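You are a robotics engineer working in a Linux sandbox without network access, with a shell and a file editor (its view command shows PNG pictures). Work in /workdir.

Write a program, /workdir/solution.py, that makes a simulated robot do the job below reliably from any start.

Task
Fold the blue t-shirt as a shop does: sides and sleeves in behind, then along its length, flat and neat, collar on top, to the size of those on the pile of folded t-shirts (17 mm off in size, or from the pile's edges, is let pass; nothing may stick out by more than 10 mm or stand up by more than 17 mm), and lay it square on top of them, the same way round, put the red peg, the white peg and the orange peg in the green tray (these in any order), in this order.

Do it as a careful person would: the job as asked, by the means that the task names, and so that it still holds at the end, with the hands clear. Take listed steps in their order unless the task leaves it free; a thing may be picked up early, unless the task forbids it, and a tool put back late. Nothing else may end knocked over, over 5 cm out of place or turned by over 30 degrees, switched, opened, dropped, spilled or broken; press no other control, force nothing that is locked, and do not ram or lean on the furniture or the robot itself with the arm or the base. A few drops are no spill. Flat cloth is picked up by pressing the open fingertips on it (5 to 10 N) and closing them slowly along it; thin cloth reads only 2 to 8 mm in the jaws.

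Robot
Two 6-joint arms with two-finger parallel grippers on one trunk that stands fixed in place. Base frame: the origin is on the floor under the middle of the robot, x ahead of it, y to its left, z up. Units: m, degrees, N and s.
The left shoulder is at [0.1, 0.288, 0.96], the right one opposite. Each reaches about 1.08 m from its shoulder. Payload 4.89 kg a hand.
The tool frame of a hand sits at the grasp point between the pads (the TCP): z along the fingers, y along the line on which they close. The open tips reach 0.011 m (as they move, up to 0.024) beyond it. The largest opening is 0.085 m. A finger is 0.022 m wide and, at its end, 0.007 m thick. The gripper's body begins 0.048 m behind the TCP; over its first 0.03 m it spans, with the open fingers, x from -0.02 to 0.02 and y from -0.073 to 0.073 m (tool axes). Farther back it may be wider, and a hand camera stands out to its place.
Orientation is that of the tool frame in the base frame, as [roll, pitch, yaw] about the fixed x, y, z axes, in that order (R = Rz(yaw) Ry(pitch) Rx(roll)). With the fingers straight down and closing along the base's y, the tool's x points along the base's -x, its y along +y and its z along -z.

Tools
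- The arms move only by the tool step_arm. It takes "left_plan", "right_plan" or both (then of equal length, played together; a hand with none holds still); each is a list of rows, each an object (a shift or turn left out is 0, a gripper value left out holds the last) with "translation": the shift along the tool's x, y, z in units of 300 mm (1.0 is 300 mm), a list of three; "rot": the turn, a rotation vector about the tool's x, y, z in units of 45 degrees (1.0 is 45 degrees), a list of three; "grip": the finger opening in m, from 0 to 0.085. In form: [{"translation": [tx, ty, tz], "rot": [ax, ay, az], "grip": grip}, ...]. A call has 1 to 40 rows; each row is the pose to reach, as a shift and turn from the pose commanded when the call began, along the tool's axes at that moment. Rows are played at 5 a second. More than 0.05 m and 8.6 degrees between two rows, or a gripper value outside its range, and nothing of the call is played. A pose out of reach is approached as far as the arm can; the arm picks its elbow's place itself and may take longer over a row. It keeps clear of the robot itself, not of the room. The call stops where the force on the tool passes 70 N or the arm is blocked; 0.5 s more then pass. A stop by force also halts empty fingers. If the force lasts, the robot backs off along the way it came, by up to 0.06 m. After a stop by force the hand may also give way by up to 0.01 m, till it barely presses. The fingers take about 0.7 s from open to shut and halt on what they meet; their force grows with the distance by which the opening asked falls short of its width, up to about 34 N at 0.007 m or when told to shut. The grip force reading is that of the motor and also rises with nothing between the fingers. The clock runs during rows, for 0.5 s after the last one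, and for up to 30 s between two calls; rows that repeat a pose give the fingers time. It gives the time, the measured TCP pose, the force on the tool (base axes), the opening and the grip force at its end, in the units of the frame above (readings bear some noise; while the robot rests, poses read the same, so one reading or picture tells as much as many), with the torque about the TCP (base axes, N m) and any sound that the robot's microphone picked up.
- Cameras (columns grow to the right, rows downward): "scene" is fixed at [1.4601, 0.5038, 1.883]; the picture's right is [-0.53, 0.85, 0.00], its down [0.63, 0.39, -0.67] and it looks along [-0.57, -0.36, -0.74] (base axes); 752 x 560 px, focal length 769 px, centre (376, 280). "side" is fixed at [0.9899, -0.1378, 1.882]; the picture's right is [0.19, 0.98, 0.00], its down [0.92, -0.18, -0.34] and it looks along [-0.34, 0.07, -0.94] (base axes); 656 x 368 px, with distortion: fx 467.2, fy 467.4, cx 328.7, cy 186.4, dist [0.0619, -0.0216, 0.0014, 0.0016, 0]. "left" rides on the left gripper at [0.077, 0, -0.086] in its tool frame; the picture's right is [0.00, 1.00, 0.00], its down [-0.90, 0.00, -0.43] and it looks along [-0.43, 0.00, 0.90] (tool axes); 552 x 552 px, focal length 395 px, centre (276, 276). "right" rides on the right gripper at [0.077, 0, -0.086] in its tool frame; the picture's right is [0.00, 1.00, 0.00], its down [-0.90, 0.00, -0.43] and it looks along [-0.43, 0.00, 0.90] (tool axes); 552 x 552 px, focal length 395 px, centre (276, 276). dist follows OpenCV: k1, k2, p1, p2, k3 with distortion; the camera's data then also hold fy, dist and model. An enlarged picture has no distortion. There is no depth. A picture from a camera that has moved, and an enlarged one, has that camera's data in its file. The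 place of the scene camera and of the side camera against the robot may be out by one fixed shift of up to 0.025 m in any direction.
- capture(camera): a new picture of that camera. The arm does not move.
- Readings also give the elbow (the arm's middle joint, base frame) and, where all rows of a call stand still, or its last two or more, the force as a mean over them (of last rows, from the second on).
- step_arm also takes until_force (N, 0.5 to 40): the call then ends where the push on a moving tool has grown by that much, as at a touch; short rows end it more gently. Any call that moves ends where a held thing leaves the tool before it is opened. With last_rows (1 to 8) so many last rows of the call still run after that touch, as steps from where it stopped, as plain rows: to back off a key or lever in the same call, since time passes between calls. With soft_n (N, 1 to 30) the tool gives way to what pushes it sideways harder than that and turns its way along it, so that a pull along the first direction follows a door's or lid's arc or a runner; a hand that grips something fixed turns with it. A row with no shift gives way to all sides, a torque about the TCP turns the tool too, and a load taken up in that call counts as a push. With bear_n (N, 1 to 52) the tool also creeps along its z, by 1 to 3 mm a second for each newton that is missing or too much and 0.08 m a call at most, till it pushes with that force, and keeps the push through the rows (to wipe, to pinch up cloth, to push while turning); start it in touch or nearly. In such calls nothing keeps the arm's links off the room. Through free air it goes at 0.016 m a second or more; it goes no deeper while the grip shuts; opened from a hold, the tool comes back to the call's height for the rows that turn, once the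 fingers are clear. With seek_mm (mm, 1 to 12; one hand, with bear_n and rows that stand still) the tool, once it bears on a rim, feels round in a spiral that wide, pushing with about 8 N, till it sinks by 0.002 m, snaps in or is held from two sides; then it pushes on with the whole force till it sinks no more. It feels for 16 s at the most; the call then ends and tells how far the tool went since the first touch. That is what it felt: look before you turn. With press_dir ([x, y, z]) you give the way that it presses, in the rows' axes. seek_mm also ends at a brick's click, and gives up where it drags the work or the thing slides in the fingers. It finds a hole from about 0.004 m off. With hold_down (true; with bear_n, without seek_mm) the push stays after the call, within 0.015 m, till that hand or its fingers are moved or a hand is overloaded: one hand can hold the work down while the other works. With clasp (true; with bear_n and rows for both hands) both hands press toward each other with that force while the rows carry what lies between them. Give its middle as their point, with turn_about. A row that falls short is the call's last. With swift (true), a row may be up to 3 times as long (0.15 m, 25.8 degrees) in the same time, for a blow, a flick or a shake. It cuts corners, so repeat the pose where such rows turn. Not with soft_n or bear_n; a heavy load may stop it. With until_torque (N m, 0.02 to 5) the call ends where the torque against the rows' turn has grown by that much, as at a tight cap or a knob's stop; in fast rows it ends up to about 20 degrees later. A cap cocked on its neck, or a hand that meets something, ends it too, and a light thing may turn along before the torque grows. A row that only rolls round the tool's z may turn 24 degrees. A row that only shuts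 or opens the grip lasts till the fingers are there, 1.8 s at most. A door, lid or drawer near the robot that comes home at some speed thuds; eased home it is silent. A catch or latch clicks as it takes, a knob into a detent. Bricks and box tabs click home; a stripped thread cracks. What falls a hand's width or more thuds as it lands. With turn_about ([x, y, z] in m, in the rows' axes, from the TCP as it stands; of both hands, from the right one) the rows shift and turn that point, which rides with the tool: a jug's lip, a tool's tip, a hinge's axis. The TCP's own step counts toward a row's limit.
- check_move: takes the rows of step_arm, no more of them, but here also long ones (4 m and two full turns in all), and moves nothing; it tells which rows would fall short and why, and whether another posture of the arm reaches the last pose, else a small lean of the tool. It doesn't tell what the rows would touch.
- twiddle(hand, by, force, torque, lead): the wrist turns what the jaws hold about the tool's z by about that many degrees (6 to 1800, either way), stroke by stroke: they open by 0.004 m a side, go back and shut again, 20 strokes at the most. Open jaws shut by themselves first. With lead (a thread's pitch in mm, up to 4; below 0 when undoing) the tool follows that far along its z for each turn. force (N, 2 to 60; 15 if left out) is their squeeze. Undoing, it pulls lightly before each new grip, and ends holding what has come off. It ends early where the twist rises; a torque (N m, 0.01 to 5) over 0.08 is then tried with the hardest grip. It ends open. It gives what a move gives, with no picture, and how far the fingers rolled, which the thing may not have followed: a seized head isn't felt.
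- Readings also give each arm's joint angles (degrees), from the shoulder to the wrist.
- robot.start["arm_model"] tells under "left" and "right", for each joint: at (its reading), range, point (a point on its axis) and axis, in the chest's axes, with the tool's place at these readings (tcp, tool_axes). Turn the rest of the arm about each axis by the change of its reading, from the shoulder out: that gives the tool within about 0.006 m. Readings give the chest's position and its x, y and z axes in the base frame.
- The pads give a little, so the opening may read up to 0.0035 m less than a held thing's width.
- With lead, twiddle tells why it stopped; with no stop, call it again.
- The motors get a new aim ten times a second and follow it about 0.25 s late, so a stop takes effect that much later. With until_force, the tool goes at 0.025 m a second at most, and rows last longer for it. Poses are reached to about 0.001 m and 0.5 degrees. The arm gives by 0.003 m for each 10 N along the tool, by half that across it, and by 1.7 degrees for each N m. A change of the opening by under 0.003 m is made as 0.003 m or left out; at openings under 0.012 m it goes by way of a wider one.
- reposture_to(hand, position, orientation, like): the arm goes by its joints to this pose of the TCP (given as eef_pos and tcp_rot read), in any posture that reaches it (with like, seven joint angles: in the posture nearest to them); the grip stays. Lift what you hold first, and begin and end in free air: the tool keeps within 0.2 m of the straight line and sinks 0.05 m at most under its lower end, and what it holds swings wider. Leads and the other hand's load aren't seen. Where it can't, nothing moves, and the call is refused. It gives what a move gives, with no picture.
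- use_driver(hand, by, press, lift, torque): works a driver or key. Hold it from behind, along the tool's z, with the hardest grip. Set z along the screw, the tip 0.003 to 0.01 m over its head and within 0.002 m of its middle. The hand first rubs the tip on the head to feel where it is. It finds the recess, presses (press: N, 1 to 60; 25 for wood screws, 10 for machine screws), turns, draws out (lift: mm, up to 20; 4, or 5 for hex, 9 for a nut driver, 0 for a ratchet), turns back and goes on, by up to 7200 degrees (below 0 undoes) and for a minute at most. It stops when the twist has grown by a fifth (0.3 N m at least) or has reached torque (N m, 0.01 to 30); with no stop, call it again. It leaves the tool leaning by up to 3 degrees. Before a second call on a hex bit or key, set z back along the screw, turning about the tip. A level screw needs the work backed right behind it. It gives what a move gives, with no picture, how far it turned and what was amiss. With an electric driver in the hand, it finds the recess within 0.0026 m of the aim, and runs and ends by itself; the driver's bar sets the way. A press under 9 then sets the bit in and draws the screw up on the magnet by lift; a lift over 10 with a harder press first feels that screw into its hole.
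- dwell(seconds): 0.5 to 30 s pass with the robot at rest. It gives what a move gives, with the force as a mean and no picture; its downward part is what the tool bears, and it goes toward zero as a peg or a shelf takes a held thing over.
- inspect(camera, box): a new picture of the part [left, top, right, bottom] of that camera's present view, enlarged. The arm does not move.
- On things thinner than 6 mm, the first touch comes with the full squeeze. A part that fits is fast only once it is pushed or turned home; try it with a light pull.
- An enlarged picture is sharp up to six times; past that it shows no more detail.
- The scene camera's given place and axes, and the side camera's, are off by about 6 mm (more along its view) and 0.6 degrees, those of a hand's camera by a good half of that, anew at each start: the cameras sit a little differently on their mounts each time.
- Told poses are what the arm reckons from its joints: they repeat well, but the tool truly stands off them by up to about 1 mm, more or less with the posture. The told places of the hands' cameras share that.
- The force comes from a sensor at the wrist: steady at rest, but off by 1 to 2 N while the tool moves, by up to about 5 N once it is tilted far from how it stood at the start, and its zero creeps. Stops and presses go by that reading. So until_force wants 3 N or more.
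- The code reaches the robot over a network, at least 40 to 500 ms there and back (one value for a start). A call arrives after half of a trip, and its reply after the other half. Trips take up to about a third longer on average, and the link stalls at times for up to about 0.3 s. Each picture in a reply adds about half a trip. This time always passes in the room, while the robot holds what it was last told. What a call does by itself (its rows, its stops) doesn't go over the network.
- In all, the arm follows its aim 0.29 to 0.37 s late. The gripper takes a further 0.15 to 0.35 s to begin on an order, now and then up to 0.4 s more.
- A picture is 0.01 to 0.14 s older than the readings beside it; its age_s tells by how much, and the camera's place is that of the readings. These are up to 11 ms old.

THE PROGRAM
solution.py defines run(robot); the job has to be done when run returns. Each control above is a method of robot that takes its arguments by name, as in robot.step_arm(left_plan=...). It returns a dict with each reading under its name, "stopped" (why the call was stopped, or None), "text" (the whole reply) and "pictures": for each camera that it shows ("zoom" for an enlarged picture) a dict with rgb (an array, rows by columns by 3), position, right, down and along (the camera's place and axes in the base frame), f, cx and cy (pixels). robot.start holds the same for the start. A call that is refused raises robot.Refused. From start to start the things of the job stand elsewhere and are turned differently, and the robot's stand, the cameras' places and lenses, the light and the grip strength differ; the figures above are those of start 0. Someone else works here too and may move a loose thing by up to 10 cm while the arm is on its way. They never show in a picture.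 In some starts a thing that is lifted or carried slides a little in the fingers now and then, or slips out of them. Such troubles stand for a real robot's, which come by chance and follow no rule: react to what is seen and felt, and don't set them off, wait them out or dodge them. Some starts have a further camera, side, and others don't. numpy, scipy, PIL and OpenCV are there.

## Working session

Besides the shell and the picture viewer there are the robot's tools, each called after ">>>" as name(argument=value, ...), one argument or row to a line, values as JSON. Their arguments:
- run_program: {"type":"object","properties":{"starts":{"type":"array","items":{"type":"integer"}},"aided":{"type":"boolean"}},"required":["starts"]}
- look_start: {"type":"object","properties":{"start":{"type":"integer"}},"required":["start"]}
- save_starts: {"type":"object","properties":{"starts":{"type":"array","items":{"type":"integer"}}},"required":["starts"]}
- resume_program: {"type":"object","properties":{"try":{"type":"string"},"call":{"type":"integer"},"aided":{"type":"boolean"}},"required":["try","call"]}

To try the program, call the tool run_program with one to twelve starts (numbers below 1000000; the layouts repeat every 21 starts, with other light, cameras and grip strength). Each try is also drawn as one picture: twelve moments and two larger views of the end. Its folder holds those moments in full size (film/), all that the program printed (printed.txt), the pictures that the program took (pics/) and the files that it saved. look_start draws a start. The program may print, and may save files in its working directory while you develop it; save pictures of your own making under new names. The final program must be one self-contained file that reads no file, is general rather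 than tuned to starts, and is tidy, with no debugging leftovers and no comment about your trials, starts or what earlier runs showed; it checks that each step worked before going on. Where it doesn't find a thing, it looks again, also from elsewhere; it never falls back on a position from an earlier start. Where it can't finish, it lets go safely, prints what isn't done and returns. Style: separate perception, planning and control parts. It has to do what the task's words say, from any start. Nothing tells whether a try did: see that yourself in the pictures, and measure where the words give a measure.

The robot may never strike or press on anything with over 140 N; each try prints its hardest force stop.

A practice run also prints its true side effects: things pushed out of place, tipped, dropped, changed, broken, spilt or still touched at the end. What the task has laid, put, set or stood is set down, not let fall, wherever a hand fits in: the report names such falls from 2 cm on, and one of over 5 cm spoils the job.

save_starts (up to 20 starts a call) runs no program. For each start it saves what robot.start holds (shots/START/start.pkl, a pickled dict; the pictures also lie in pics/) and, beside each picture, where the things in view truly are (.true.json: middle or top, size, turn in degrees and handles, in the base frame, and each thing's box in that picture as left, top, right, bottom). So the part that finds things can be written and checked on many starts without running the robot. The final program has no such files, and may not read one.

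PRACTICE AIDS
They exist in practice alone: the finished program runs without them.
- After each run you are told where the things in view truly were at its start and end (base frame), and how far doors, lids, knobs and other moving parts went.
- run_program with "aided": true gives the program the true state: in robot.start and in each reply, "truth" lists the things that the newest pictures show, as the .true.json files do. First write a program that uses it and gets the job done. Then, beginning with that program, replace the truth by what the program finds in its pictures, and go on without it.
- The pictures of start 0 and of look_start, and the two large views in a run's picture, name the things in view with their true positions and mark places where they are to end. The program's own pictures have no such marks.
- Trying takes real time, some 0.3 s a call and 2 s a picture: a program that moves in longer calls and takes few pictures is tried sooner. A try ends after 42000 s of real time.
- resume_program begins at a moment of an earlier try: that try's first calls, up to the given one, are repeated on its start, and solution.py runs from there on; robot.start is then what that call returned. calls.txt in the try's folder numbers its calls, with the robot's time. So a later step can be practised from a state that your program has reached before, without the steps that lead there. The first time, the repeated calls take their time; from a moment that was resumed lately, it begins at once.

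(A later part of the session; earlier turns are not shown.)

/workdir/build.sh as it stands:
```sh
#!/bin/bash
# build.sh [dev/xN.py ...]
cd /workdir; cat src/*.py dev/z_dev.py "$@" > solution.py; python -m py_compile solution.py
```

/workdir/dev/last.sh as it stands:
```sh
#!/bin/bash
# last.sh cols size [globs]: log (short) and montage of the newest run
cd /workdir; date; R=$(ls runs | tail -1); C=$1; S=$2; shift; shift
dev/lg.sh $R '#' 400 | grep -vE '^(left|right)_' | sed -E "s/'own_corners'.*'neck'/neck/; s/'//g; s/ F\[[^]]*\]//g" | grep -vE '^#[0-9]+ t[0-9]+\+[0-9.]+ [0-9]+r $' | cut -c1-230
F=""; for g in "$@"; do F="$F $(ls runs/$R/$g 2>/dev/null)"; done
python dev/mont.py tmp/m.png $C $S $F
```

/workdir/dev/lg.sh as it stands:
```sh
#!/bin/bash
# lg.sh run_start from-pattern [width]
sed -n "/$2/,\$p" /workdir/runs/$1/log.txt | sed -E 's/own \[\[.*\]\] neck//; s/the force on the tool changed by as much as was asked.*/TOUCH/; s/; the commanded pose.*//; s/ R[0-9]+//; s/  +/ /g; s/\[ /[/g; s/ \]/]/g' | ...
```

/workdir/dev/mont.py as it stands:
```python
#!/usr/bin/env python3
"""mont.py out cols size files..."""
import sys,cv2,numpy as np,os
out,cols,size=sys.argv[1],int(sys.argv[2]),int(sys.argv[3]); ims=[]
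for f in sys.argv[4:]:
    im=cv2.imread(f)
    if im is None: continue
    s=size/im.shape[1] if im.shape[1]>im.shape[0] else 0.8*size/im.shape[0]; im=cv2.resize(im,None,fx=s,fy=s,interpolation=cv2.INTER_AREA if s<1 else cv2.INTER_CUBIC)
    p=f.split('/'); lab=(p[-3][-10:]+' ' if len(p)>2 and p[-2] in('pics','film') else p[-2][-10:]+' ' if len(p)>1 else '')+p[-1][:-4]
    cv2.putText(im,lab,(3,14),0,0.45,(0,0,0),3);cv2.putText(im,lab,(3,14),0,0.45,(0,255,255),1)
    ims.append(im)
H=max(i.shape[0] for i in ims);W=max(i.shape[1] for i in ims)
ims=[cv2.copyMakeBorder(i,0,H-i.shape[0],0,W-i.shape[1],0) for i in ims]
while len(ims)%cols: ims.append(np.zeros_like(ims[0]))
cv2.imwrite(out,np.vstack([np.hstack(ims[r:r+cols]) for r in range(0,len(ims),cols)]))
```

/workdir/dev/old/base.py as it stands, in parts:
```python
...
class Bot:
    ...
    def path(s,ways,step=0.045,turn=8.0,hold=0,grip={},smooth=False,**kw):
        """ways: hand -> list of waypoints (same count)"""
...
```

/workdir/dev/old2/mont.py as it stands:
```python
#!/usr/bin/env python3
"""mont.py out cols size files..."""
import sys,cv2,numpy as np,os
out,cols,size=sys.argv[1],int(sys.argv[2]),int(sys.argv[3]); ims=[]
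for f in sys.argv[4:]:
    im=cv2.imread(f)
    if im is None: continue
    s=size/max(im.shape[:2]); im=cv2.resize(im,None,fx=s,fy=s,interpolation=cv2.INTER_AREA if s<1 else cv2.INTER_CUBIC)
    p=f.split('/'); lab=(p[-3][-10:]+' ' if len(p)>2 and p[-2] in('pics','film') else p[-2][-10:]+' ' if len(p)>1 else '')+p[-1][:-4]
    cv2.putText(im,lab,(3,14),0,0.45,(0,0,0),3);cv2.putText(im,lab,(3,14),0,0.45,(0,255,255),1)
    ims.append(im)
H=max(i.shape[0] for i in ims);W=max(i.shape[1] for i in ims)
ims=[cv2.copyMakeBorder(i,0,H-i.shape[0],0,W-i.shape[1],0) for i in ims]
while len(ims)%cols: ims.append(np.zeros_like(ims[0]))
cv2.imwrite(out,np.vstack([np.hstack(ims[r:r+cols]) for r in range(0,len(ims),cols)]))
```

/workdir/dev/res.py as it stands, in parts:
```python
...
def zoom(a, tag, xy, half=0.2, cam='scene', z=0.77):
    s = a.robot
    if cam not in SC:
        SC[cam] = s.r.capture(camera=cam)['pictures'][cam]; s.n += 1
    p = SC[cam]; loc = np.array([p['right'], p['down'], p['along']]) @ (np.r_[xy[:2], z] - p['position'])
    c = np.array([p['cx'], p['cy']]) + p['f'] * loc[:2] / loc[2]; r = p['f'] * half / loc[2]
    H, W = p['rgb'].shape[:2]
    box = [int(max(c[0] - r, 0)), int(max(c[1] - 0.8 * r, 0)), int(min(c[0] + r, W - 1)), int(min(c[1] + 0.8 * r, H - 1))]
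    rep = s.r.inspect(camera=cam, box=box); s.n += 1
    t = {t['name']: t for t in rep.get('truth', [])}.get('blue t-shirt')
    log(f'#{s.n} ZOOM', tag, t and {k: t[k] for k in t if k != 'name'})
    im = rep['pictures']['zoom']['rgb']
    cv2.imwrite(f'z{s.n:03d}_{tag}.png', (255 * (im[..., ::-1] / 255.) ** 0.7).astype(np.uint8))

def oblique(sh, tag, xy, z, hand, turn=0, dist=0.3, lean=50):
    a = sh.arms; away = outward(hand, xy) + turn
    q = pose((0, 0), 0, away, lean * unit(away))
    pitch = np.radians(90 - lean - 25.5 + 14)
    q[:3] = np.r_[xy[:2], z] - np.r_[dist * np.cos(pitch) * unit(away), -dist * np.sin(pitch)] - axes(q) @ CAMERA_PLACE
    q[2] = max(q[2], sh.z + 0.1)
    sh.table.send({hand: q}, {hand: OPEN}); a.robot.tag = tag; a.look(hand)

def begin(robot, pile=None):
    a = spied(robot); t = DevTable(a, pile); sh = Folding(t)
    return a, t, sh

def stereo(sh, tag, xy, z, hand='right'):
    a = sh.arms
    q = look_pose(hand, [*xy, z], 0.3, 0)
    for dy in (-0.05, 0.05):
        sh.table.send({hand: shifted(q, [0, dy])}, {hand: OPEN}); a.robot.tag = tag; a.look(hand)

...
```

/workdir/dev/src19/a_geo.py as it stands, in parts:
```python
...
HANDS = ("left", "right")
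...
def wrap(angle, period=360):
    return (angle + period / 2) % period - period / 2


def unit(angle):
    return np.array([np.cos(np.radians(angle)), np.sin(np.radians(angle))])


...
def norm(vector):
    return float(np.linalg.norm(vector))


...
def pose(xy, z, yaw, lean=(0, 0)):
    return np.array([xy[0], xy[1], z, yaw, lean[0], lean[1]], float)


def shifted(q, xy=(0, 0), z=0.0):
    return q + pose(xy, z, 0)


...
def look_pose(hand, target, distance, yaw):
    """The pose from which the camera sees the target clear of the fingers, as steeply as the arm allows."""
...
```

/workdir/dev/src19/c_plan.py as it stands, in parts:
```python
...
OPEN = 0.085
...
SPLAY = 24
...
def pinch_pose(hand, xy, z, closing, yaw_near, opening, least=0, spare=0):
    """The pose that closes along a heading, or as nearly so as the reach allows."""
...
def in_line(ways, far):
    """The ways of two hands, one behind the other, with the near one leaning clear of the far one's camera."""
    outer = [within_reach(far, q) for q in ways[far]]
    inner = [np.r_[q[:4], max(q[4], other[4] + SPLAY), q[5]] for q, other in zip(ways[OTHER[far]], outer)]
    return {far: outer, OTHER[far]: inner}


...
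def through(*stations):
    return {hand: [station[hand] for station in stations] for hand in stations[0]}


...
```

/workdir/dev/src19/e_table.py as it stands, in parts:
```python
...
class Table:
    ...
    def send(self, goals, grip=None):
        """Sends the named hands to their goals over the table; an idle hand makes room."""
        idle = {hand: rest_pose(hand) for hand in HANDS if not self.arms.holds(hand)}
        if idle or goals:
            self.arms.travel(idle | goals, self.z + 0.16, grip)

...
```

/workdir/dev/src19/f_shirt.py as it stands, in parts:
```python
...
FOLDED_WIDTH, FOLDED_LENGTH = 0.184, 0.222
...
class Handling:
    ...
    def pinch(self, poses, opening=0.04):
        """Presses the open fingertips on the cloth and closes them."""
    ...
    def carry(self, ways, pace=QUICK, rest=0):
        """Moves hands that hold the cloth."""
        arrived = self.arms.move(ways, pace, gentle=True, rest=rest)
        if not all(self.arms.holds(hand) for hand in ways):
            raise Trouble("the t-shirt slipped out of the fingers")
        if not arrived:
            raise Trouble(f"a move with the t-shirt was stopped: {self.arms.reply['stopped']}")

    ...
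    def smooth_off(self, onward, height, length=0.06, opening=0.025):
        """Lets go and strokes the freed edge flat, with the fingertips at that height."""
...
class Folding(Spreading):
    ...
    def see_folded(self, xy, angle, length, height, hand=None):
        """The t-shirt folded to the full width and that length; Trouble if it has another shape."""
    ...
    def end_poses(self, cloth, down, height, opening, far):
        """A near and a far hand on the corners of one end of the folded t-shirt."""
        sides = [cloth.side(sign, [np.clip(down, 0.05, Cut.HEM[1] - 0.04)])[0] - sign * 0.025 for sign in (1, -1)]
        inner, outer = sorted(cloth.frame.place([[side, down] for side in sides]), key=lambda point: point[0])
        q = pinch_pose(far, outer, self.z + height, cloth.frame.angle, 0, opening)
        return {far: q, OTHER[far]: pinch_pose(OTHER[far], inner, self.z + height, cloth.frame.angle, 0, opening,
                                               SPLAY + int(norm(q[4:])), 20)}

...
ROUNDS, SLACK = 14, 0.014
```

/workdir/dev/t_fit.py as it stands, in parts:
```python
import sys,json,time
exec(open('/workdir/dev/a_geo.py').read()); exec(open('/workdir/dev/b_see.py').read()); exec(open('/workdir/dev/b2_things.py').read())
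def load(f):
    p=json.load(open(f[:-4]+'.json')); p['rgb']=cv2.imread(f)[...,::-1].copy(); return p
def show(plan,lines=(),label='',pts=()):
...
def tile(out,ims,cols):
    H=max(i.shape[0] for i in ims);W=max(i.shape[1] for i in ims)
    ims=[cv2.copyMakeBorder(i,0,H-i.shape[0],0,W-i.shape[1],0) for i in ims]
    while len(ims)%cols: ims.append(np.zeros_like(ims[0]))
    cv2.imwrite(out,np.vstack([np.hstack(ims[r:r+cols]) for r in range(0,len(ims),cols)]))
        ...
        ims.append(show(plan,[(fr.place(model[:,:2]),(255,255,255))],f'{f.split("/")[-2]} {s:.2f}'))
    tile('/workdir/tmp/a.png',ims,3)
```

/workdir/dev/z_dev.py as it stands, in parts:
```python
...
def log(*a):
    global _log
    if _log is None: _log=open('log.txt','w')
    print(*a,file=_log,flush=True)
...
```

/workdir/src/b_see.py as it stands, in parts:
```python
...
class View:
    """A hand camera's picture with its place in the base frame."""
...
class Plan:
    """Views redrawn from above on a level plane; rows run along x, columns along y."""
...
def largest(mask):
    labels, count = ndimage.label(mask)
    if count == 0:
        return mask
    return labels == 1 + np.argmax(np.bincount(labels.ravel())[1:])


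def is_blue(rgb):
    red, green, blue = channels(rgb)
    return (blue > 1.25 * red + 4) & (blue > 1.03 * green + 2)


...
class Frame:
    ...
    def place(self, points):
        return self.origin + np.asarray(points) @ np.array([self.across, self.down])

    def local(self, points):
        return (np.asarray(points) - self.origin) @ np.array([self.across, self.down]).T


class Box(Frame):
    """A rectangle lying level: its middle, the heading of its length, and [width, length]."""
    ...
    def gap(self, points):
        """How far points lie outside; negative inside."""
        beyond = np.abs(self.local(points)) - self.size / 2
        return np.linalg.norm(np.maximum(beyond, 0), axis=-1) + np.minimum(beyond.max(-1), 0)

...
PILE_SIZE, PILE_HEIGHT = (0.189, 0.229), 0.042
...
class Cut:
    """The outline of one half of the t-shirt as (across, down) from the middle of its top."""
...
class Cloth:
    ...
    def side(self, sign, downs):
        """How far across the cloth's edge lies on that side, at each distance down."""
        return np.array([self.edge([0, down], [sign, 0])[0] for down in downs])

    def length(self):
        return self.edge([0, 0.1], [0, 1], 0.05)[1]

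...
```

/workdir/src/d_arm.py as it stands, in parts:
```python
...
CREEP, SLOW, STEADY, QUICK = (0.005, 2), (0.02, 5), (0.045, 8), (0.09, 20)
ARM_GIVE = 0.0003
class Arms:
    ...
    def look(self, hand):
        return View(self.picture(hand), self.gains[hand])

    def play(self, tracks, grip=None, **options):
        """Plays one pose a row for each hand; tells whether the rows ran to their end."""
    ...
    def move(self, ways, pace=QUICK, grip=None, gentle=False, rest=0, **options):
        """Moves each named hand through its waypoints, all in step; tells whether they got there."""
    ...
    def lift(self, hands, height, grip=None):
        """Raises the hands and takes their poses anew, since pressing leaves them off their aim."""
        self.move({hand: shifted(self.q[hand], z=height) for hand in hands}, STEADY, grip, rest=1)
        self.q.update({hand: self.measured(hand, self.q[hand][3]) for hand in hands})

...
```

View /workdir/tmp/m.png

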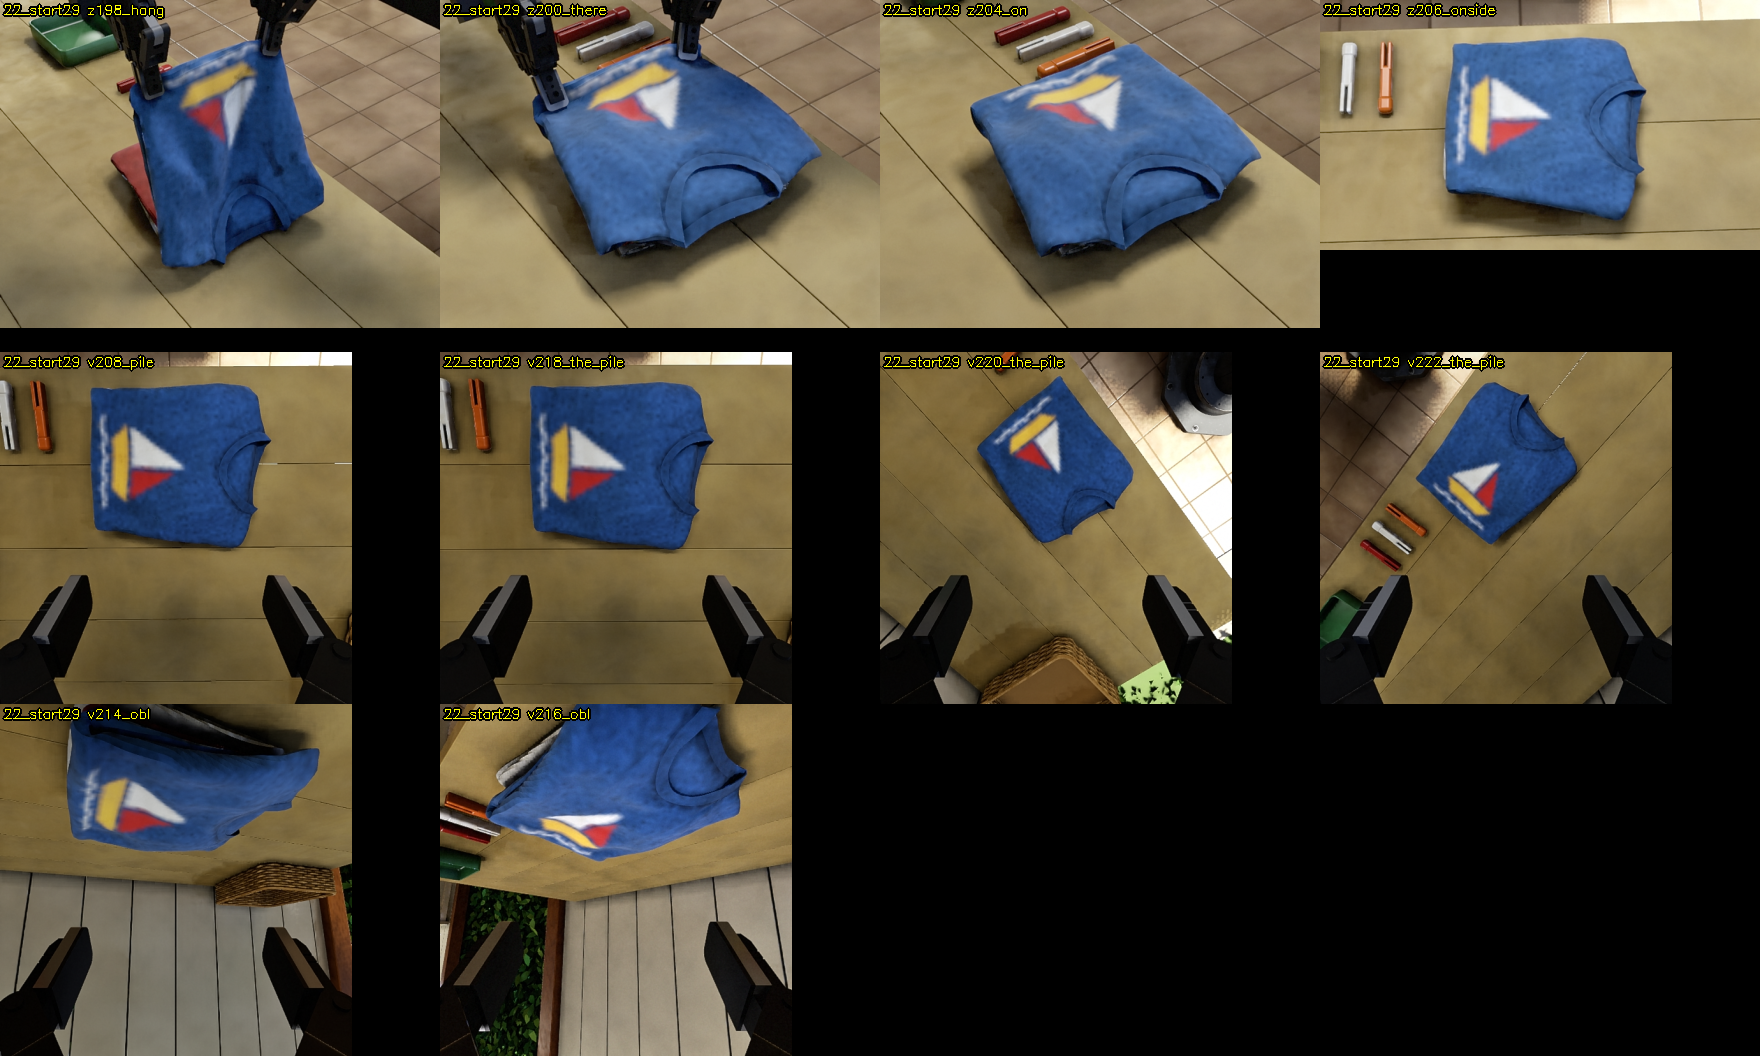

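```bash
cd /workdir; sed -i "s/    log(f'#{s.n} ZOOM', tag, t and {k: t\[k\] for k in t if k != 'name'})/    log(f'#{s.n} ZOOM', tag, t and {k: t[k] for k in t if k != 'name'}); log('   PILE', [(x['centre'], x['yaw']) for x in rep.get('truth', []) if x['name'].startswith('folded')])/" dev/res.py
cat > dev/x6.py <<'E'

def pull_onto(self, cloth, pile, path, hold=0.012, opening=0.05, pace=(0.03, 6)):
    frame, end, far = cloth.frame, cloth.length(), "right"
    middle = np.mean([cloth.side(sign, np.linspace(0.05, end - 0.03, 4)) for sign in (1, -1)])
    poses = self.end_poses(cloth, end - hold, 0.002, opening, far)
    self.pinch(poses, opening)
    turn = wrap(pile.angle - frame.angle)
    def over(down, z, tilt):
        return {hand: pose(pile.place([frame.local(q[:2])[0] - middle, down]), self.z + PILE_HEIGHT + z, q[3] + turn, q[4:] - tilt * pile.down) for hand, q in poses.items()}
    lifted = [{hand: shifted(self.arms.q[hand], z=0.06) for hand in HANDS}]
    for part in path:
        self.carry(in_line(through(*lifted, *[over(*p) for p in part]), far), pace); lifted = []
        zoom(self.arms, 'p', pile.place([0, -0.05]), 0.24, z=0.8)
    self.smooth_off(pile.down, PILE_HEIGHT + 0.02, 0.04)

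def run(robot):
    global SLACK
    a, t, sh = begin(robot, Box([0.726, -0.19], 266.1, PILE_SIZE)); a.robot.n = 189; SLACK = 0.1
    a.robot.tag = 'packet'
    cloth = sh.see_folded(np.array([0.72, 0.06]), 268, FOLDED_LENGTH, 0.016)
    pull_onto(sh, cloth, t.pile, [[(-0.125, 0.075, 10), (-0.05, 0.11, 15)], [(0.02, 0.10, 20)], [(0.06, 0.07, 25)], [(0.1, 0.03, 30)]])
    t.topped = True; t.send({}); zoom(a, 'on', t.pile.origin); zoom(a, 'onside', t.pile.origin, cam='side')
    a.robot.tag = 'pile'
    cloth = sh.see_folded(t.pile.origin, 270, FOLDED_LENGTH, PILE_HEIGHT + 0.012)
    oblique(sh, 'obl', t.pile.origin, 0.8, 'right')
E
./build.sh dev/res.py dev/x6.py
```

```text
(no output)
```

>>> resume_program(
  try="021_start29",
  call=189,
  aided=true,
)

```text
start 29: the program ran to its end; ended at 438 s after 25 calls; force stops 0; side effects: tee pile was pushed out of place; picture: runs/023_start29/film.png
truly, at the start (base frame, m): blue t-shirt middle [0.904, 0.129, 0.775], its own corners (two of the hem, then the upper outer ends) [[0.95, 0.105, 0.747], [0.885, 0.116, 0.747], [0.817, 0.116, 0.747], [0.972, 0.161, 0.747]], the middle of its top edge [0.85, 0.149, 0.768], 20% lying open; red peg middle [0.651, 0.222, 0.748], turned -29.0 degrees; peg dish top [0.68, -0.69, 0.744], turned -90.0 degrees; white peg middle [0.669, 0.101, 0.748], turned -12.0 degrees; orange peg middle [0.748, -0.121, 0.748], turned -115.0 degrees; wicker basket middle [0.905, 0.124, 0.775], turned -5.0 degrees
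truly, at the end (base frame, m): blue t-shirt middle [0.728, -0.199, 0.793], its own corners (two of the hem, then the upper outer ends) [[0.694, -0.134, 0.788], [0.75, -0.154, 0.788], [0.79, -0.152, 0.797], [0.755, -0.133, 0.795]], the middle of its top edge [0.739, -0.074, 0.777], 31% lying open; red peg middle [0.652, -0.492, 0.748], turned 0.0 degrees; peg dish top [0.68, -0.69, 0.744], turned -90.0 degrees; white peg middle [0.649, -0.442, 0.748], turned -1.0 degrees; orange peg middle [0.651, -0.391, 0.748], turned -180.0 degrees; folded red t-shirt middle [0.725, -0.195, 0.771], turned -4.0 degrees; folded white t-shirt middle [0.728, -0.196, 0.75], turned -7.0 degrees
```

```bash
cd /workdir; dev/last.sh 4 440 'z*.png' 'v*_pile.png' 'v*obl.png'
```

```text
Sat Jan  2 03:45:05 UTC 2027
#190 t398+1.9 1r | l [0.766 0.064 0.997] [0 -10 -1] w0.0851 
#191 PIC left packet [0.722, 0.184, 0.742] top 0.778
 fit [0.717 0.171] 268.8 1 0.81
 folded 0.224 [0.18 0.188 0.192 0.192 0.191] [0.09 0.095 0.097 0.096 0.096]
#192 t402+3.8 8r | l [0.641 -0.04 0.809] [-2 24 -1] w0.0503 | r [0.784 -0.042 0.804] [-1 0 0] w0.05 
#193 t405+3.1 3r | l [0.641 -0.04 0.754] [-2 24 -1] w0.0503 | r [0.784 -0.042 0.75] [-1 0 0] w0.0503 
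#194 t406+1.0 1r | l [0.641 -0.04 0.752] [-2 24 0] w0.0507 | r [0.784 -0.042 0.748] [-1 0 1] w0.0507 
#195 t412+5.8 1r | l [0.642 -0.04 0.754] [-1 24 -1] w0.0065 | r [0.785 -0.041 0.751] [-1 0 0] w0.0072 
#196 t416+4.1 12r | l [0.658 -0.136 0.893] [-4 25 14] w0.0061 | r [0.799 -0.144 0.892] [-4 1 15] w0.0068 
#198 ZOOM p {centre: [0.737, -0.091, 0.813], corners: [[0.823, -0.149, 0.886], [0.838, -0.011, 0.759], [0.642, 0.004, 0.75], [0.636, -0.14, 0.877]], top_z: 0.909, neck: [0.746, 0.005, 0.742]}
 PILE [([0.725, -0.195, 0.771], -4.0), ([0.728, -0.196, 0.75], -7.0)]
#199 t419+3.4 5r | l [0.653 -0.205 0.883] [-4 26 19] w0.0061 | r [0.795 -0.215 0.882] [-4 1 20] w0.0068 
#200 ZOOM p {centre: [0.732, -0.143, 0.82], corners: [[0.819, -0.218, 0.876], [0.83, -0.05, 0.774], [0.637, -0.043, 0.764], [0.63, -0.21, 0.886]], top_z: 0.899, neck: [0.742, -0.054, 0.742]}
 PILE [([0.725, -0.195, 0.771], -4.0), ([0.728, -0.196, 0.75], -7.0)]
#201 t421+1.8 3r | l [0.649 -0.245 0.853] [-4 26 24] w0.0061 | r [0.792 -0.255 0.853] [-4 2 25] w0.0068 
#202 ZOOM p {centre: [0.73, -0.171, 0.808], corners: [[0.816, -0.258, 0.845], [0.827, -0.068, 0.786], [0.636, -0.059, 0.779], [0.627, -0.25, 0.855]], top_z: 0.869, neck: [0.74, -0.069, 0.752]}
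 PILE [([0.725, -0.195, 0.771], -4.0), ([0.728, -0.196, 0.75], -7.0)]
#203 t423+2.0 4r | l [0.646 -0.285 0.813] [-4 28 20] w0.0061 | r [0.789 -0.294 0.813] [-4 2 30] w0.0068 
#204 ZOOM p {centre: [0.728, -0.199, 0.796], corners: [[0.809, -0.3, 0.815], [0.834, -0.098, 0.792], [0.631, -0.081, 0.792], [0.624, -0.289, 0.815]], top_z: 0.829, neck: [0.739, -0.074, 0.777]}
 PILE [([0.725, -0.195, 0.771], -4.0), ([0.728, -0.196, 0.75], -7.0)]
#205 t425+1.8 3r | l [0.647 -0.285 0.816] [-4 28 20] w0.0249 | r [0.789 -0.294 0.815] [-4 2 30] w0.0249 
#206 t427+2.3 7r | l [0.641 -0.335 0.843] [-4 27 5] w0.0249 | r [0.786 -0.345 0.839] [-4 1 9] w0.0249 
#208 ZOOM on {centre: [0.728, -0.199, 0.793], corners: [[0.811, -0.309, 0.794], [0.834, -0.098, 0.792], [0.631, -0.081, 0.792], [0.624, -0.3, 0.796]], top_z: 0.818, neck: [0.739, -0.074, 0.777]}
 PILE []
#210 ZOOM onside {centre: [0.728, -0.199, 0.793], corners: [[0.811, -0.309, 0.794], [0.834, -0.098, 0.792], [0.631, -0.081, 0.792], [0.624, -0.3, 0.796]], top_z: 0.818, neck: [0.739, -0.074, 0.777]}
 PILE []
#211 t434+3.3 6r | r [0.78 -0.189 1.033] [0 -12 0] w0.0851 
#212 PIC right pile [0.739, -0.074, 0.777] top 0.818
 fit [0.729 -0.084] 267.6 1 0.64
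 folded 0.224 [0.201 0.198 0.195 0.189 0.188] [0.104 0.103 0.101 0.097 0.094]
#213 t437+3.3 4r | r [0.6 -0.233 0.934] [19 47 16] w0.0851 
#214 PIC right obl [0.739, -0.074, 0.777] top 0.818
```

View /workdir/tmp/m.png

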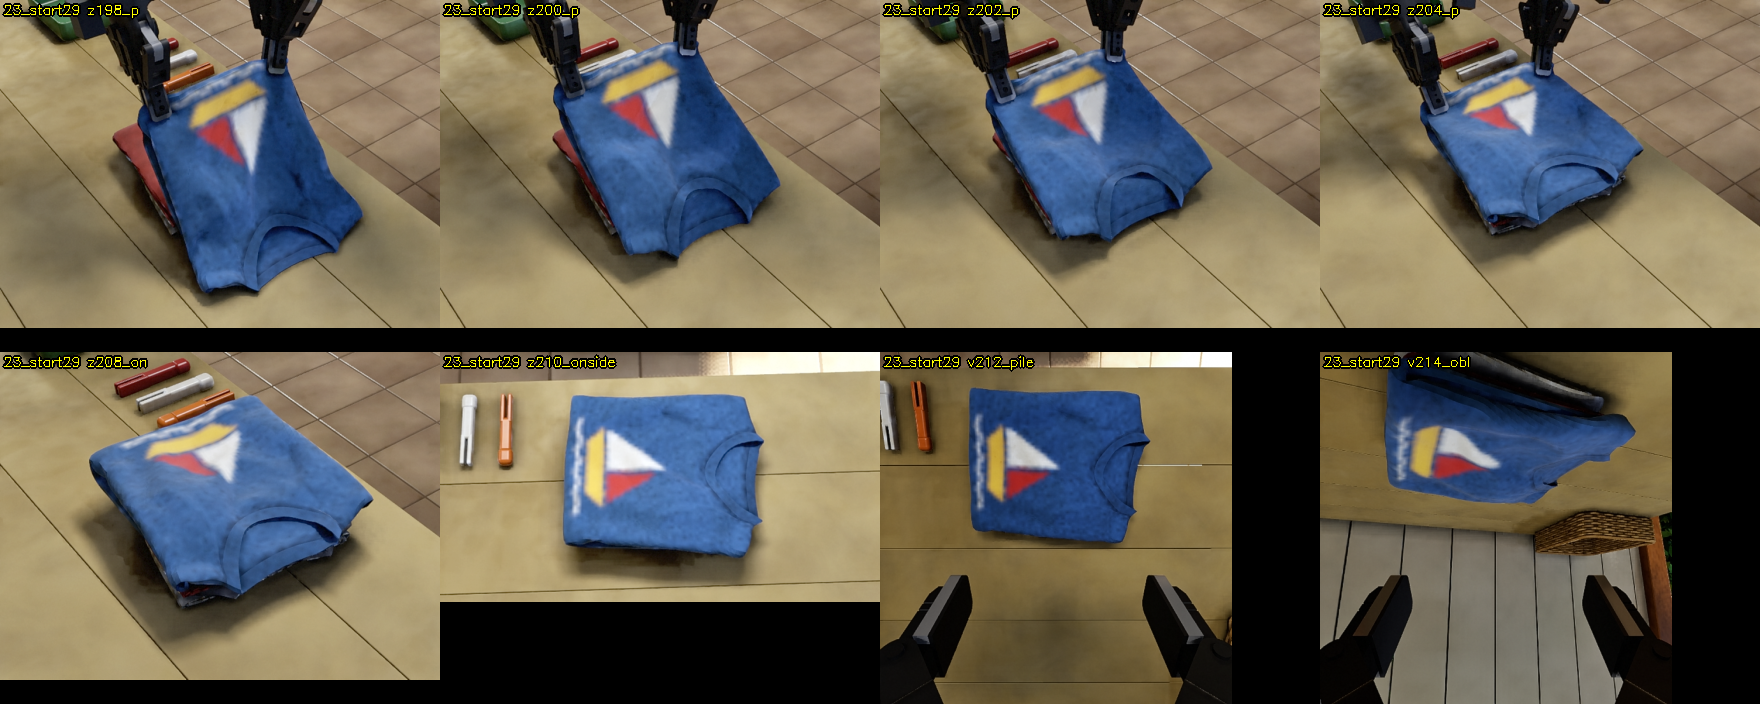

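```bash
cd /workdir; sed -i 's/\[\[(-0.125, 0.075, 10), (-0.05, 0.11, 15)\], \[(0.02, 0.10, 20)\], \[(0.06, 0.07, 25)\], \[(0.1, 0.03, 30)\]\]/[[(-0.125, 0.045, 10), (-0.05, 0.065, 20), (0.02, 0.065, 25)], [(0.06, 0.055, 30), (0.1, 0.03, 30)]]/' dev/x6.py; sed -i "s/    oblique(sh, 'obl', t.pile.origin, 0.8, 'right')/    stereo(sh, 'st', t.pile.origin, 0.8); oblique(sh, 'obl', t.pile.origin, 0.8, 'right')/" dev/x6.py; grep -n "pull_onto(sh" dev/x6.py; ./build.sh dev/res.py dev/x6.py
```

```text
21:    pull_onto(sh, cloth, t.pile, [[(-0.125, 0.045, 10), (-0.05, 0.065, 20), (0.02, 0.065, 25)], [(0.06, 0.055, 30), (0.1, 0.03, 30)]])
```

>>> resume_program(
  try="021_start29",
  call=189,
  aided=true,
)

```text
start 29: the program ran to its end; ended at 438 s after 26 calls; force stops 0; side effects: tee pile was pushed out of place; picture: runs/024_start29/film.png
truly, at the start (base frame, m): blue t-shirt middle [0.904, 0.129, 0.775], its own corners (two of the hem, then the upper outer ends) [[0.95, 0.105, 0.747], [0.885, 0.116, 0.747], [0.817, 0.116, 0.747], [0.972, 0.161, 0.747]], the middle of its top edge [0.85, 0.149, 0.768], 20% lying open; red peg middle [0.651, 0.222, 0.748], turned -29.0 degrees; peg dish top [0.68, -0.69, 0.744], turned -90.0 degrees; white peg middle [0.669, 0.101, 0.748], turned -12.0 degrees; orange peg middle [0.748, -0.121, 0.748], turned -115.0 degrees; wicker basket middle [0.905, 0.124, 0.775], turned -5.0 degrees
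truly, at the end (base frame, m): blue t-shirt middle [0.729, -0.201, 0.793], its own corners (two of the hem, then the upper outer ends) [[0.695, -0.136, 0.788], [0.75, -0.153, 0.788], [0.788, -0.154, 0.798], [0.759, -0.144, 0.803]], the middle of its top edge [0.738, -0.086, 0.763], 30% lying open; red peg middle [0.652, -0.492, 0.748], turned 0.0 degrees; peg dish top [0.68, -0.69, 0.744], turned -90.0 degrees; white peg middle [0.649, -0.442, 0.748], turned -1.0 degrees; orange peg middle [0.651, -0.391, 0.748], turned -180.0 degrees; folded red t-shirt middle [0.722, -0.209, 0.771], turned -6.0 degrees; folded white t-shirt middle [0.728, -0.197, 0.75], turned -7.0 degrees
```

```bash
cd /workdir; dev/last.sh 3 440 'z*.png' 'v*_pile.png' 'v*obl.png' | grep -E 'UTC|ZOOM|PILE|fit|folded'
```

```text
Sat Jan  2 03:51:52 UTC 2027
 fit [0.717 0.171] 268.8 1 0.81
 folded 0.224 [0.18 0.188 0.192 0.192 0.191] [0.09 0.095 0.097 0.096 0.096]
#199 ZOOM p {centre: [0.735, -0.13, 0.801], corners: [[0.818, -0.218, 0.84], [0.838, -0.043, 0.756], [0.638, -0.028, 0.748], [0.63, -0.209, 0.851]], top_z: 0.865, neck: [0.745, -0.025, 0.742]}
 PILE [([0.722, -0.209, 0.771], -6.0), ([0.728, -0.197, 0.75], -7.0)]
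#201 ZOOM p {centre: [0.729, -0.2, 0.796], corners: [[0.807, -0.302, 0.821], [0.829, -0.098, 0.79], [0.632, -0.085, 0.78], [0.624, -0.289, 0.815]], top_z: 0.831, neck: [0.738, -0.086, 0.763]}
 PILE [([0.722, -0.209, 0.771], -6.0), ([0.728, -0.197, 0.75], -7.0)]
#205 ZOOM on {centre: [0.729, -0.201, 0.793], corners: [[0.811, -0.311, 0.791], [0.829, -0.098, 0.789], [0.632, -0.085, 0.78], [0.623, -0.3, 0.794]], top_z: 0.818, neck: [0.738, -0.086, 0.763]}
 PILE []
#207 ZOOM onside {centre: [0.729, -0.201, 0.793], corners: [[0.811, -0.311, 0.791], [0.829, -0.098, 0.789], [0.632, -0.085, 0.78], [0.623, -0.3, 0.794]], top_z: 0.818, neck: [0.738, -0.086, 0.763]}
 PILE []
 fit [0.739 -0.086] 265.0 1 0.9
 folded 0.223 [0.197 0.197 0.192 0.19 0.189] [0.095 0.096 0.096 0.095 0.095]
```

View /workdir/tmp/m.png

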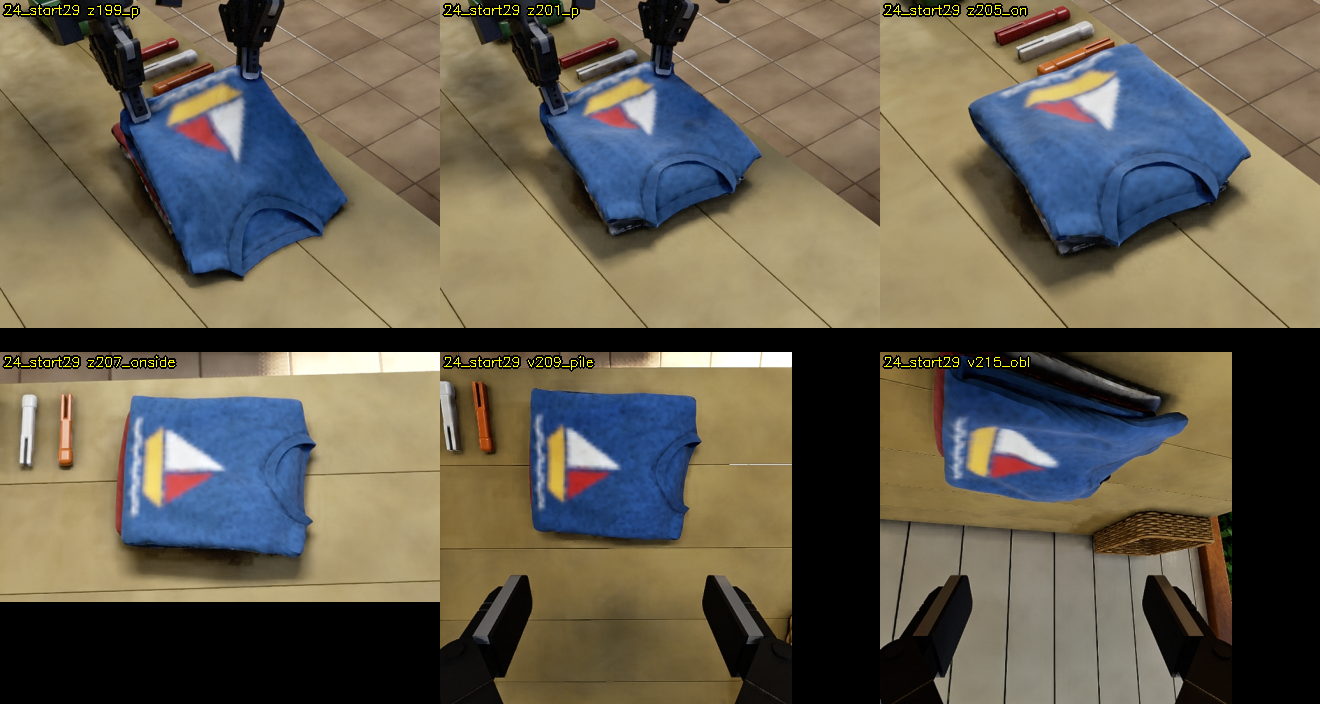

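```bash
cd /workdir
cat > dev/hm.py <<'E'
"""hm.py base_z files(pairs)...: stereo height maps"""
import sys; sys.path.insert(0,'/workdir/dev')
from t_fit import *
base=float(sys.argv[1]); fs=sys.argv[2:]; ims=[]
for f,g in zip(fs[::2],fs[1::2]):
    ps=[load(f),load(g)]; vs=[View(p) for p in ps]; c=np.array(ps[0]['truth']['centre'][:2])
    hs=np.arange(-0.004,0.05,0.001); costs=[]
    for h in hs:
        a=[Plan([v],c,base+h,0.15,0.001).rgb.astype(np.float32).sum(2) for v in vs]
        a=[ndimage.gaussian_filter(np.log(x+10),0.8)-ndimage.gaussian_filter(np.log(x+10),4) for x in a]
        a=[x/np.sqrt(ndimage.gaussian_filter(x*x,5)+1e-5) for x in a]
        costs.append(ndimage.gaussian_filter((a[0]-a[1])**2,5))
    H=ndimage.median_filter(hs[np.argmin(costs,0)],7)*1000
    plan=Plan(vs,c,base+0.02,0.15,0.001); m=ndimage.binary_erosion(ndimage.binary_fill_holes(largest(is_blue(plan.rgb))),iterations=6)
    print(f,'pct 10/50/90/99',np.percentile(H[m],[10,50,90,99]),'truth top',round(ps[0]['truth']['top_z']-base,3))
    col=cv2.applyColorMap(np.clip(H/40*255,0,255).astype(np.uint8),cv2.COLORMAP_TURBO); col[~m]=0
    col=col[::-1,::-1].copy()
    for r in range(30,300,30):
        for k in range(30,300,30):
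            if m[::-1,::-1][r,k]: cv2.putText(col,str(int(H[::-1,::-1][r,k])),(k-7,r+4),0,0.35,(0,0,0),1)
    ims+= [cv2.resize(x,(420,420)) for x in (show(plan),col)]
tile('/workdir/tmp/a.png',ims,4)
E
python dev/hm.py 0.782 runs/024_start29/v*_st.png runs/022_start29/v*_st.png
```

```text
runs/024_start29/v211_st.png pct 10/50/90/99 [11. 19. 28. 37.] truth top 0.036
runs/022_start29/v210_st.png pct 10/50/90/99 [10. 20. 28. 31.] truth top 0.034
```

View /workdir/tmp/a.png

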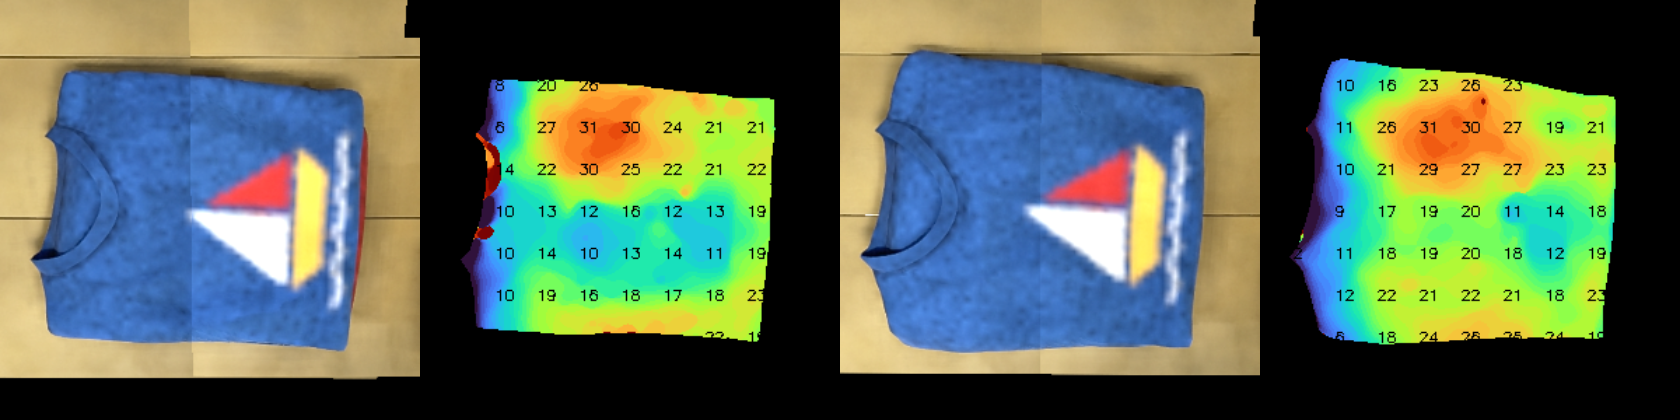

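```bash
cd /workdir; cat > dev/x5.py <<'E'

def fold_collar(self, cloth, path, hold=0.03, opening=0.045, pace=STEADY, mid_zoom=False):
    frame, far = cloth.frame, "left" if self.wing > 0 else "right"
    poses = self.end_poses(cloth, hold, 0.001, opening, far)
    self.pinch(poses, opening)
    def at(down, z, lean):
        return {hand: pose(q[:2] + (down - hold) * frame.down, self.z + z, q[3], (hand != far) * SPLAY * unit(q[3]) - lean * frame.down) for hand, q in poses.items()}
    mid = frame.place([0, 0.35])
    for part in path:
        self.carry(in_line(through(*[at(*p) for p in part]), far), pace)
        zoom(self.arms, 'over', frame.place([0, 0.28]), z=0.8)
    self.smooth_off(frame.down, 0.018, 0.06)
    self.table.send({})
    zoom(self.arms, 'done', mid)
    self.arms.robot.tag = 'front'
    return self.see_folded(mid, frame.angle + 180, FOLDED_LENGTH, 0.016)

def run(robot):
    global SLACK
    a, t, sh = begin(robot); a.robot.n = 163; SLACK = 0.1
    a.robot.tag = 'strip'
    cloth = sh.see_folded(np.array([0.71, -0.08]), 87, Cut.HEM[1], 0.01)
    cloth = fold_collar(sh, cloth, [[(0.07, 0.075, 5), (0.19, 0.18, 10), (0.225, 0.175, 15), (0.30, 0.10, 25), (0.35, 0.05, 32), (0.385, 0.03, 35)]])
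    stereo(sh, 'st', cloth.frame.place([0, 0.11]), 0.76)
E
./build.sh dev/res.py dev/x5.py; sed -i "s/'own_corners'.\*'neck'\/neck\//'XXX'\/neck\//" dev/last.sh; sed -i 's/cut -c1-230/cut -c1-330/' dev/last.sh
```

```text
(no output)
```

>>> resume_program(
  try="019_start29",
  call=163,
  aided=true,
)

```text
start 29: the program ran to its end; ended at 375 s after 19 calls; force stops 0; side effects: none; picture: runs/025_start29/film.png
truly, at the start (base frame, m): blue t-shirt middle [0.904, 0.129, 0.775], its own corners (two of the hem, then the upper outer ends) [[0.95, 0.105, 0.747], [0.885, 0.116, 0.747], [0.817, 0.116, 0.747], [0.972, 0.161, 0.747]], the middle of its top edge [0.85, 0.149, 0.768], 20% lying open; red peg middle [0.651, 0.222, 0.748], turned -29.0 degrees; peg dish top [0.68, -0.69, 0.744], turned -90.0 degrees; white peg middle [0.669, 0.101, 0.748], turned -12.0 degrees; orange peg middle [0.748, -0.121, 0.748], turned -115.0 degrees; wicker basket middle [0.905, 0.124, 0.775], turned -5.0 degrees
truly, at the end (base frame, m): blue t-shirt middle [0.719, 0.033, 0.753], its own corners (two of the hem, then the upper outer ends) [[0.681, 0.124, 0.754], [0.743, 0.111, 0.748], [0.778, 0.058, 0.754], [0.753, 0.073, 0.764]], the middle of its top edge [0.717, 0.127, 0.746], 26% lying open; red peg middle [0.652, -0.492, 0.748], turned 0.0 degrees; peg dish top [0.68, -0.69, 0.744], turned -90.0 degrees; white peg middle [0.649, -0.442, 0.748], turned -1.0 degrees; orange peg middle [0.651, -0.391, 0.748], turned -180.0 degrees; wicker basket middle [1.114, 0.247, 0.775], turned 0.0 degrees
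```

```bash
cd /workdir; dev/last.sh 3 440 'z*.png' 'v*front.png' | grep -E 'UTC|ZOOM|fit|folded'; R=$(ls runs | tail -1); python dev/hm.py 0.7402 runs/$R/v*_st.png; python - <<'E'
import cv2,numpy as np
a,b=cv2.imread('/workdir/tmp/m.png'),cv2.imread('/workdir/tmp/a.png')[:,:840]
b=cv2.resize(b,None,fx=a.shape[0]/b.shape[0],fy=a.shape[0]/b.shape[0]); cv2.imwrite('/workdir/tmp/m.png',np.hstack([a,b]))
E
```

```text
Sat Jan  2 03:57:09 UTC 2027
 fit [0.7 -0.288] 87.2 1 0.99
 folded 0.421 [0.192 0.187 0.187 0.186 0.182] [0.097 0.093 0.093 0.092 0.091]
#172 ZOOM over {centre: [0.72, 0.032, 0.754], corners: [[0.62, -0.058, 0.756], [0.809, -0.06, 0.749], [0.809, 0.129, 0.751], [0.626, 0.134, 0.742]], top_z: 0.793, own_corners: [[0.679, 0.124, 0.756], [0.744, 0.111, 0.747], [0.779, 0.059, 0.752], [0.757, 0.073, 0.757]], lies_open: 0.25, neck: [0.719, 0.074, 0.776]}
#176 ZOOM done {centre: [0.719, 0.033, 0.753], corners: [[0.62, -0.059, 0.755], [0.809, -0.06, 0.748], [0.806, 0.137, 0.763], [0.627, 0.135, 0.742]], top_z: 0.783, own_corners: [[0.681, 0.124, 0.754], [0.743, 0.111, 0.748], [0.778, 0.058, 0.754], [0.753, 0.073, 0.764]], lies_open: 0.26, neck: [0.717, 0.127, 0.746]}
 fit [0.717 0.153] 268.8 1 0.76
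 folded 0.218 [0.189 0.187 0.188 0.188 0.191] [0.093 0.094 0.094 0.094 0.096]
runs/025_start29/v180_st.png pct 10/50/90/99 [18. 26. 31. 36.] truth top 0.043
```

View /workdir/tmp/m.png

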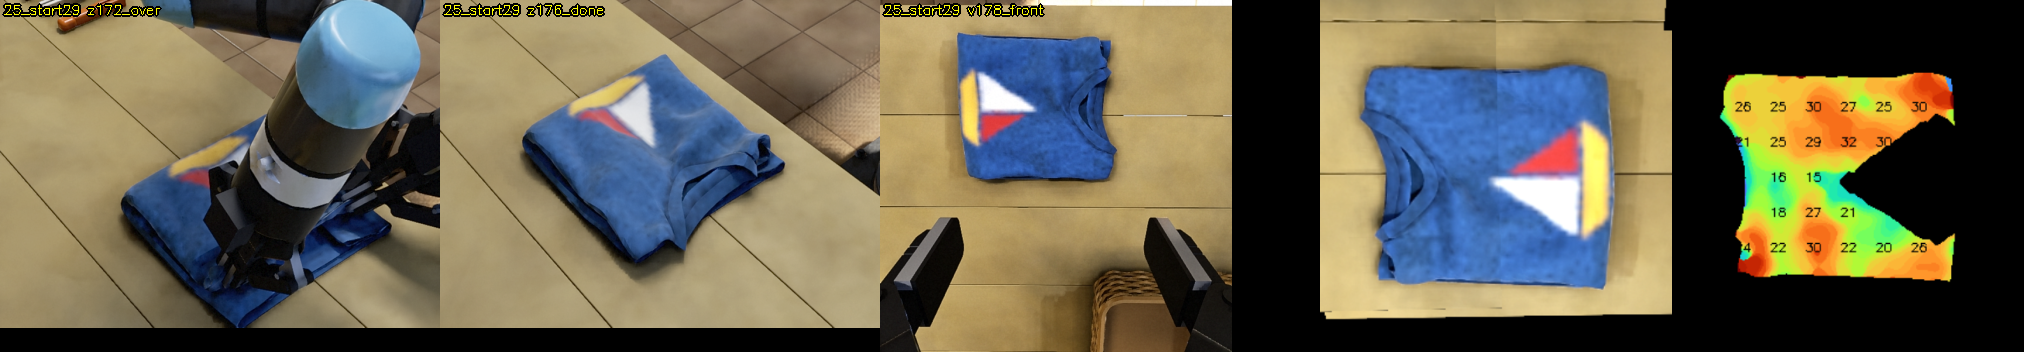

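```bash
cd /workdir
tail -8 runs/024_start29/calls.txt | tr '\n' ';'
cat >> src/b_see.py <<'E'


def relief(views, box, z):
    """Places inside a box, and how high the cloth lies there above z, by matching its grain in two views."""
    heights, costs = np.arange(-0.005, 0.06, 0.001), []
    for height in heights:
        grains = []
        for view in views:
            plan = Plan([view], box.origin, z + height, 0.15, 0.001)
            light = np.log(plan.rgb.sum(-1, dtype=np.float32) + 10)
            grain = cv2.GaussianBlur(light, (0, 0), 0.8) - cv2.GaussianBlur(light, (0, 0), 4)
            grains.append(grain / np.sqrt(cv2.GaussianBlur(grain ** 2, (0, 0), 5) + 1e-5))
        costs.append(cv2.GaussianBlur((grains[0] - grains[1]) ** 2, (0, 0), 5)[::3, ::3])
    places = plan.xy[::3, ::3]
    inside = box.gap(places) < -0.012
    return places[inside], ndimage.median_filter(heights[np.argmin(costs, 0)], 5)[inside]
E
cat > dev/x7.py <<'E'

def run(robot):
    a, t, sh = begin(robot, Box([0.728, -0.2], 265, PILE_SIZE)); a.robot.n = 212; t.topped = True
    box = Box([0.728, -0.205], 265, [0.19, 0.21]); z = sh.z + PILE_HEIGHT
    for k, (opening, force) in enumerate([(0.02, 10), (0.02, 10), (0.02, 20), (0.02, 20), (0.02, 20), (None, None)]):
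        q = look_pose('right', [*box.origin, z], 0.3, 0); views = []
        for dy in (-0.05, 0.05):
            t.send({'right': shifted(q, [0, dy])}, {'right': OPEN}); a.robot.tag = 'st'; views.append(a.look('right'))
        t0 = time.time(); places, h = relief(views, box, z)
        top = places[h > h.max() - 0.002]; p = top[np.argmin(np.linalg.norm(top - np.median(top, 0), axis=1))]
        log('   relief', np.percentile(h, [10, 50, 90, 99, 100]), p, time.time() - t0)
        if opening:
            q = pinch_pose('right', p, z + 0.004, 90, 0, opening)
            t.send({'right': shifted(q, z=0.05)}, {'right': opening})
            a.move({'right': shifted(q, z=-0.004 - force * ARM_GIVE)}, SLOW, until_force=force, rest=0)
            a.play({'right': [a.q['right']] * 4}); a.lift(['right'], 0.05)
E
./build.sh dev/res.py dev/x7.py
```

```text
208 430.7 s step_arm;209 430.9 s capture;210 433.1 s step_arm;211 433.3 s capture;212 435.5 s step_arm;213 435.7 s capture;214 437.6 s step_arm;215 437.9 s capture;
```

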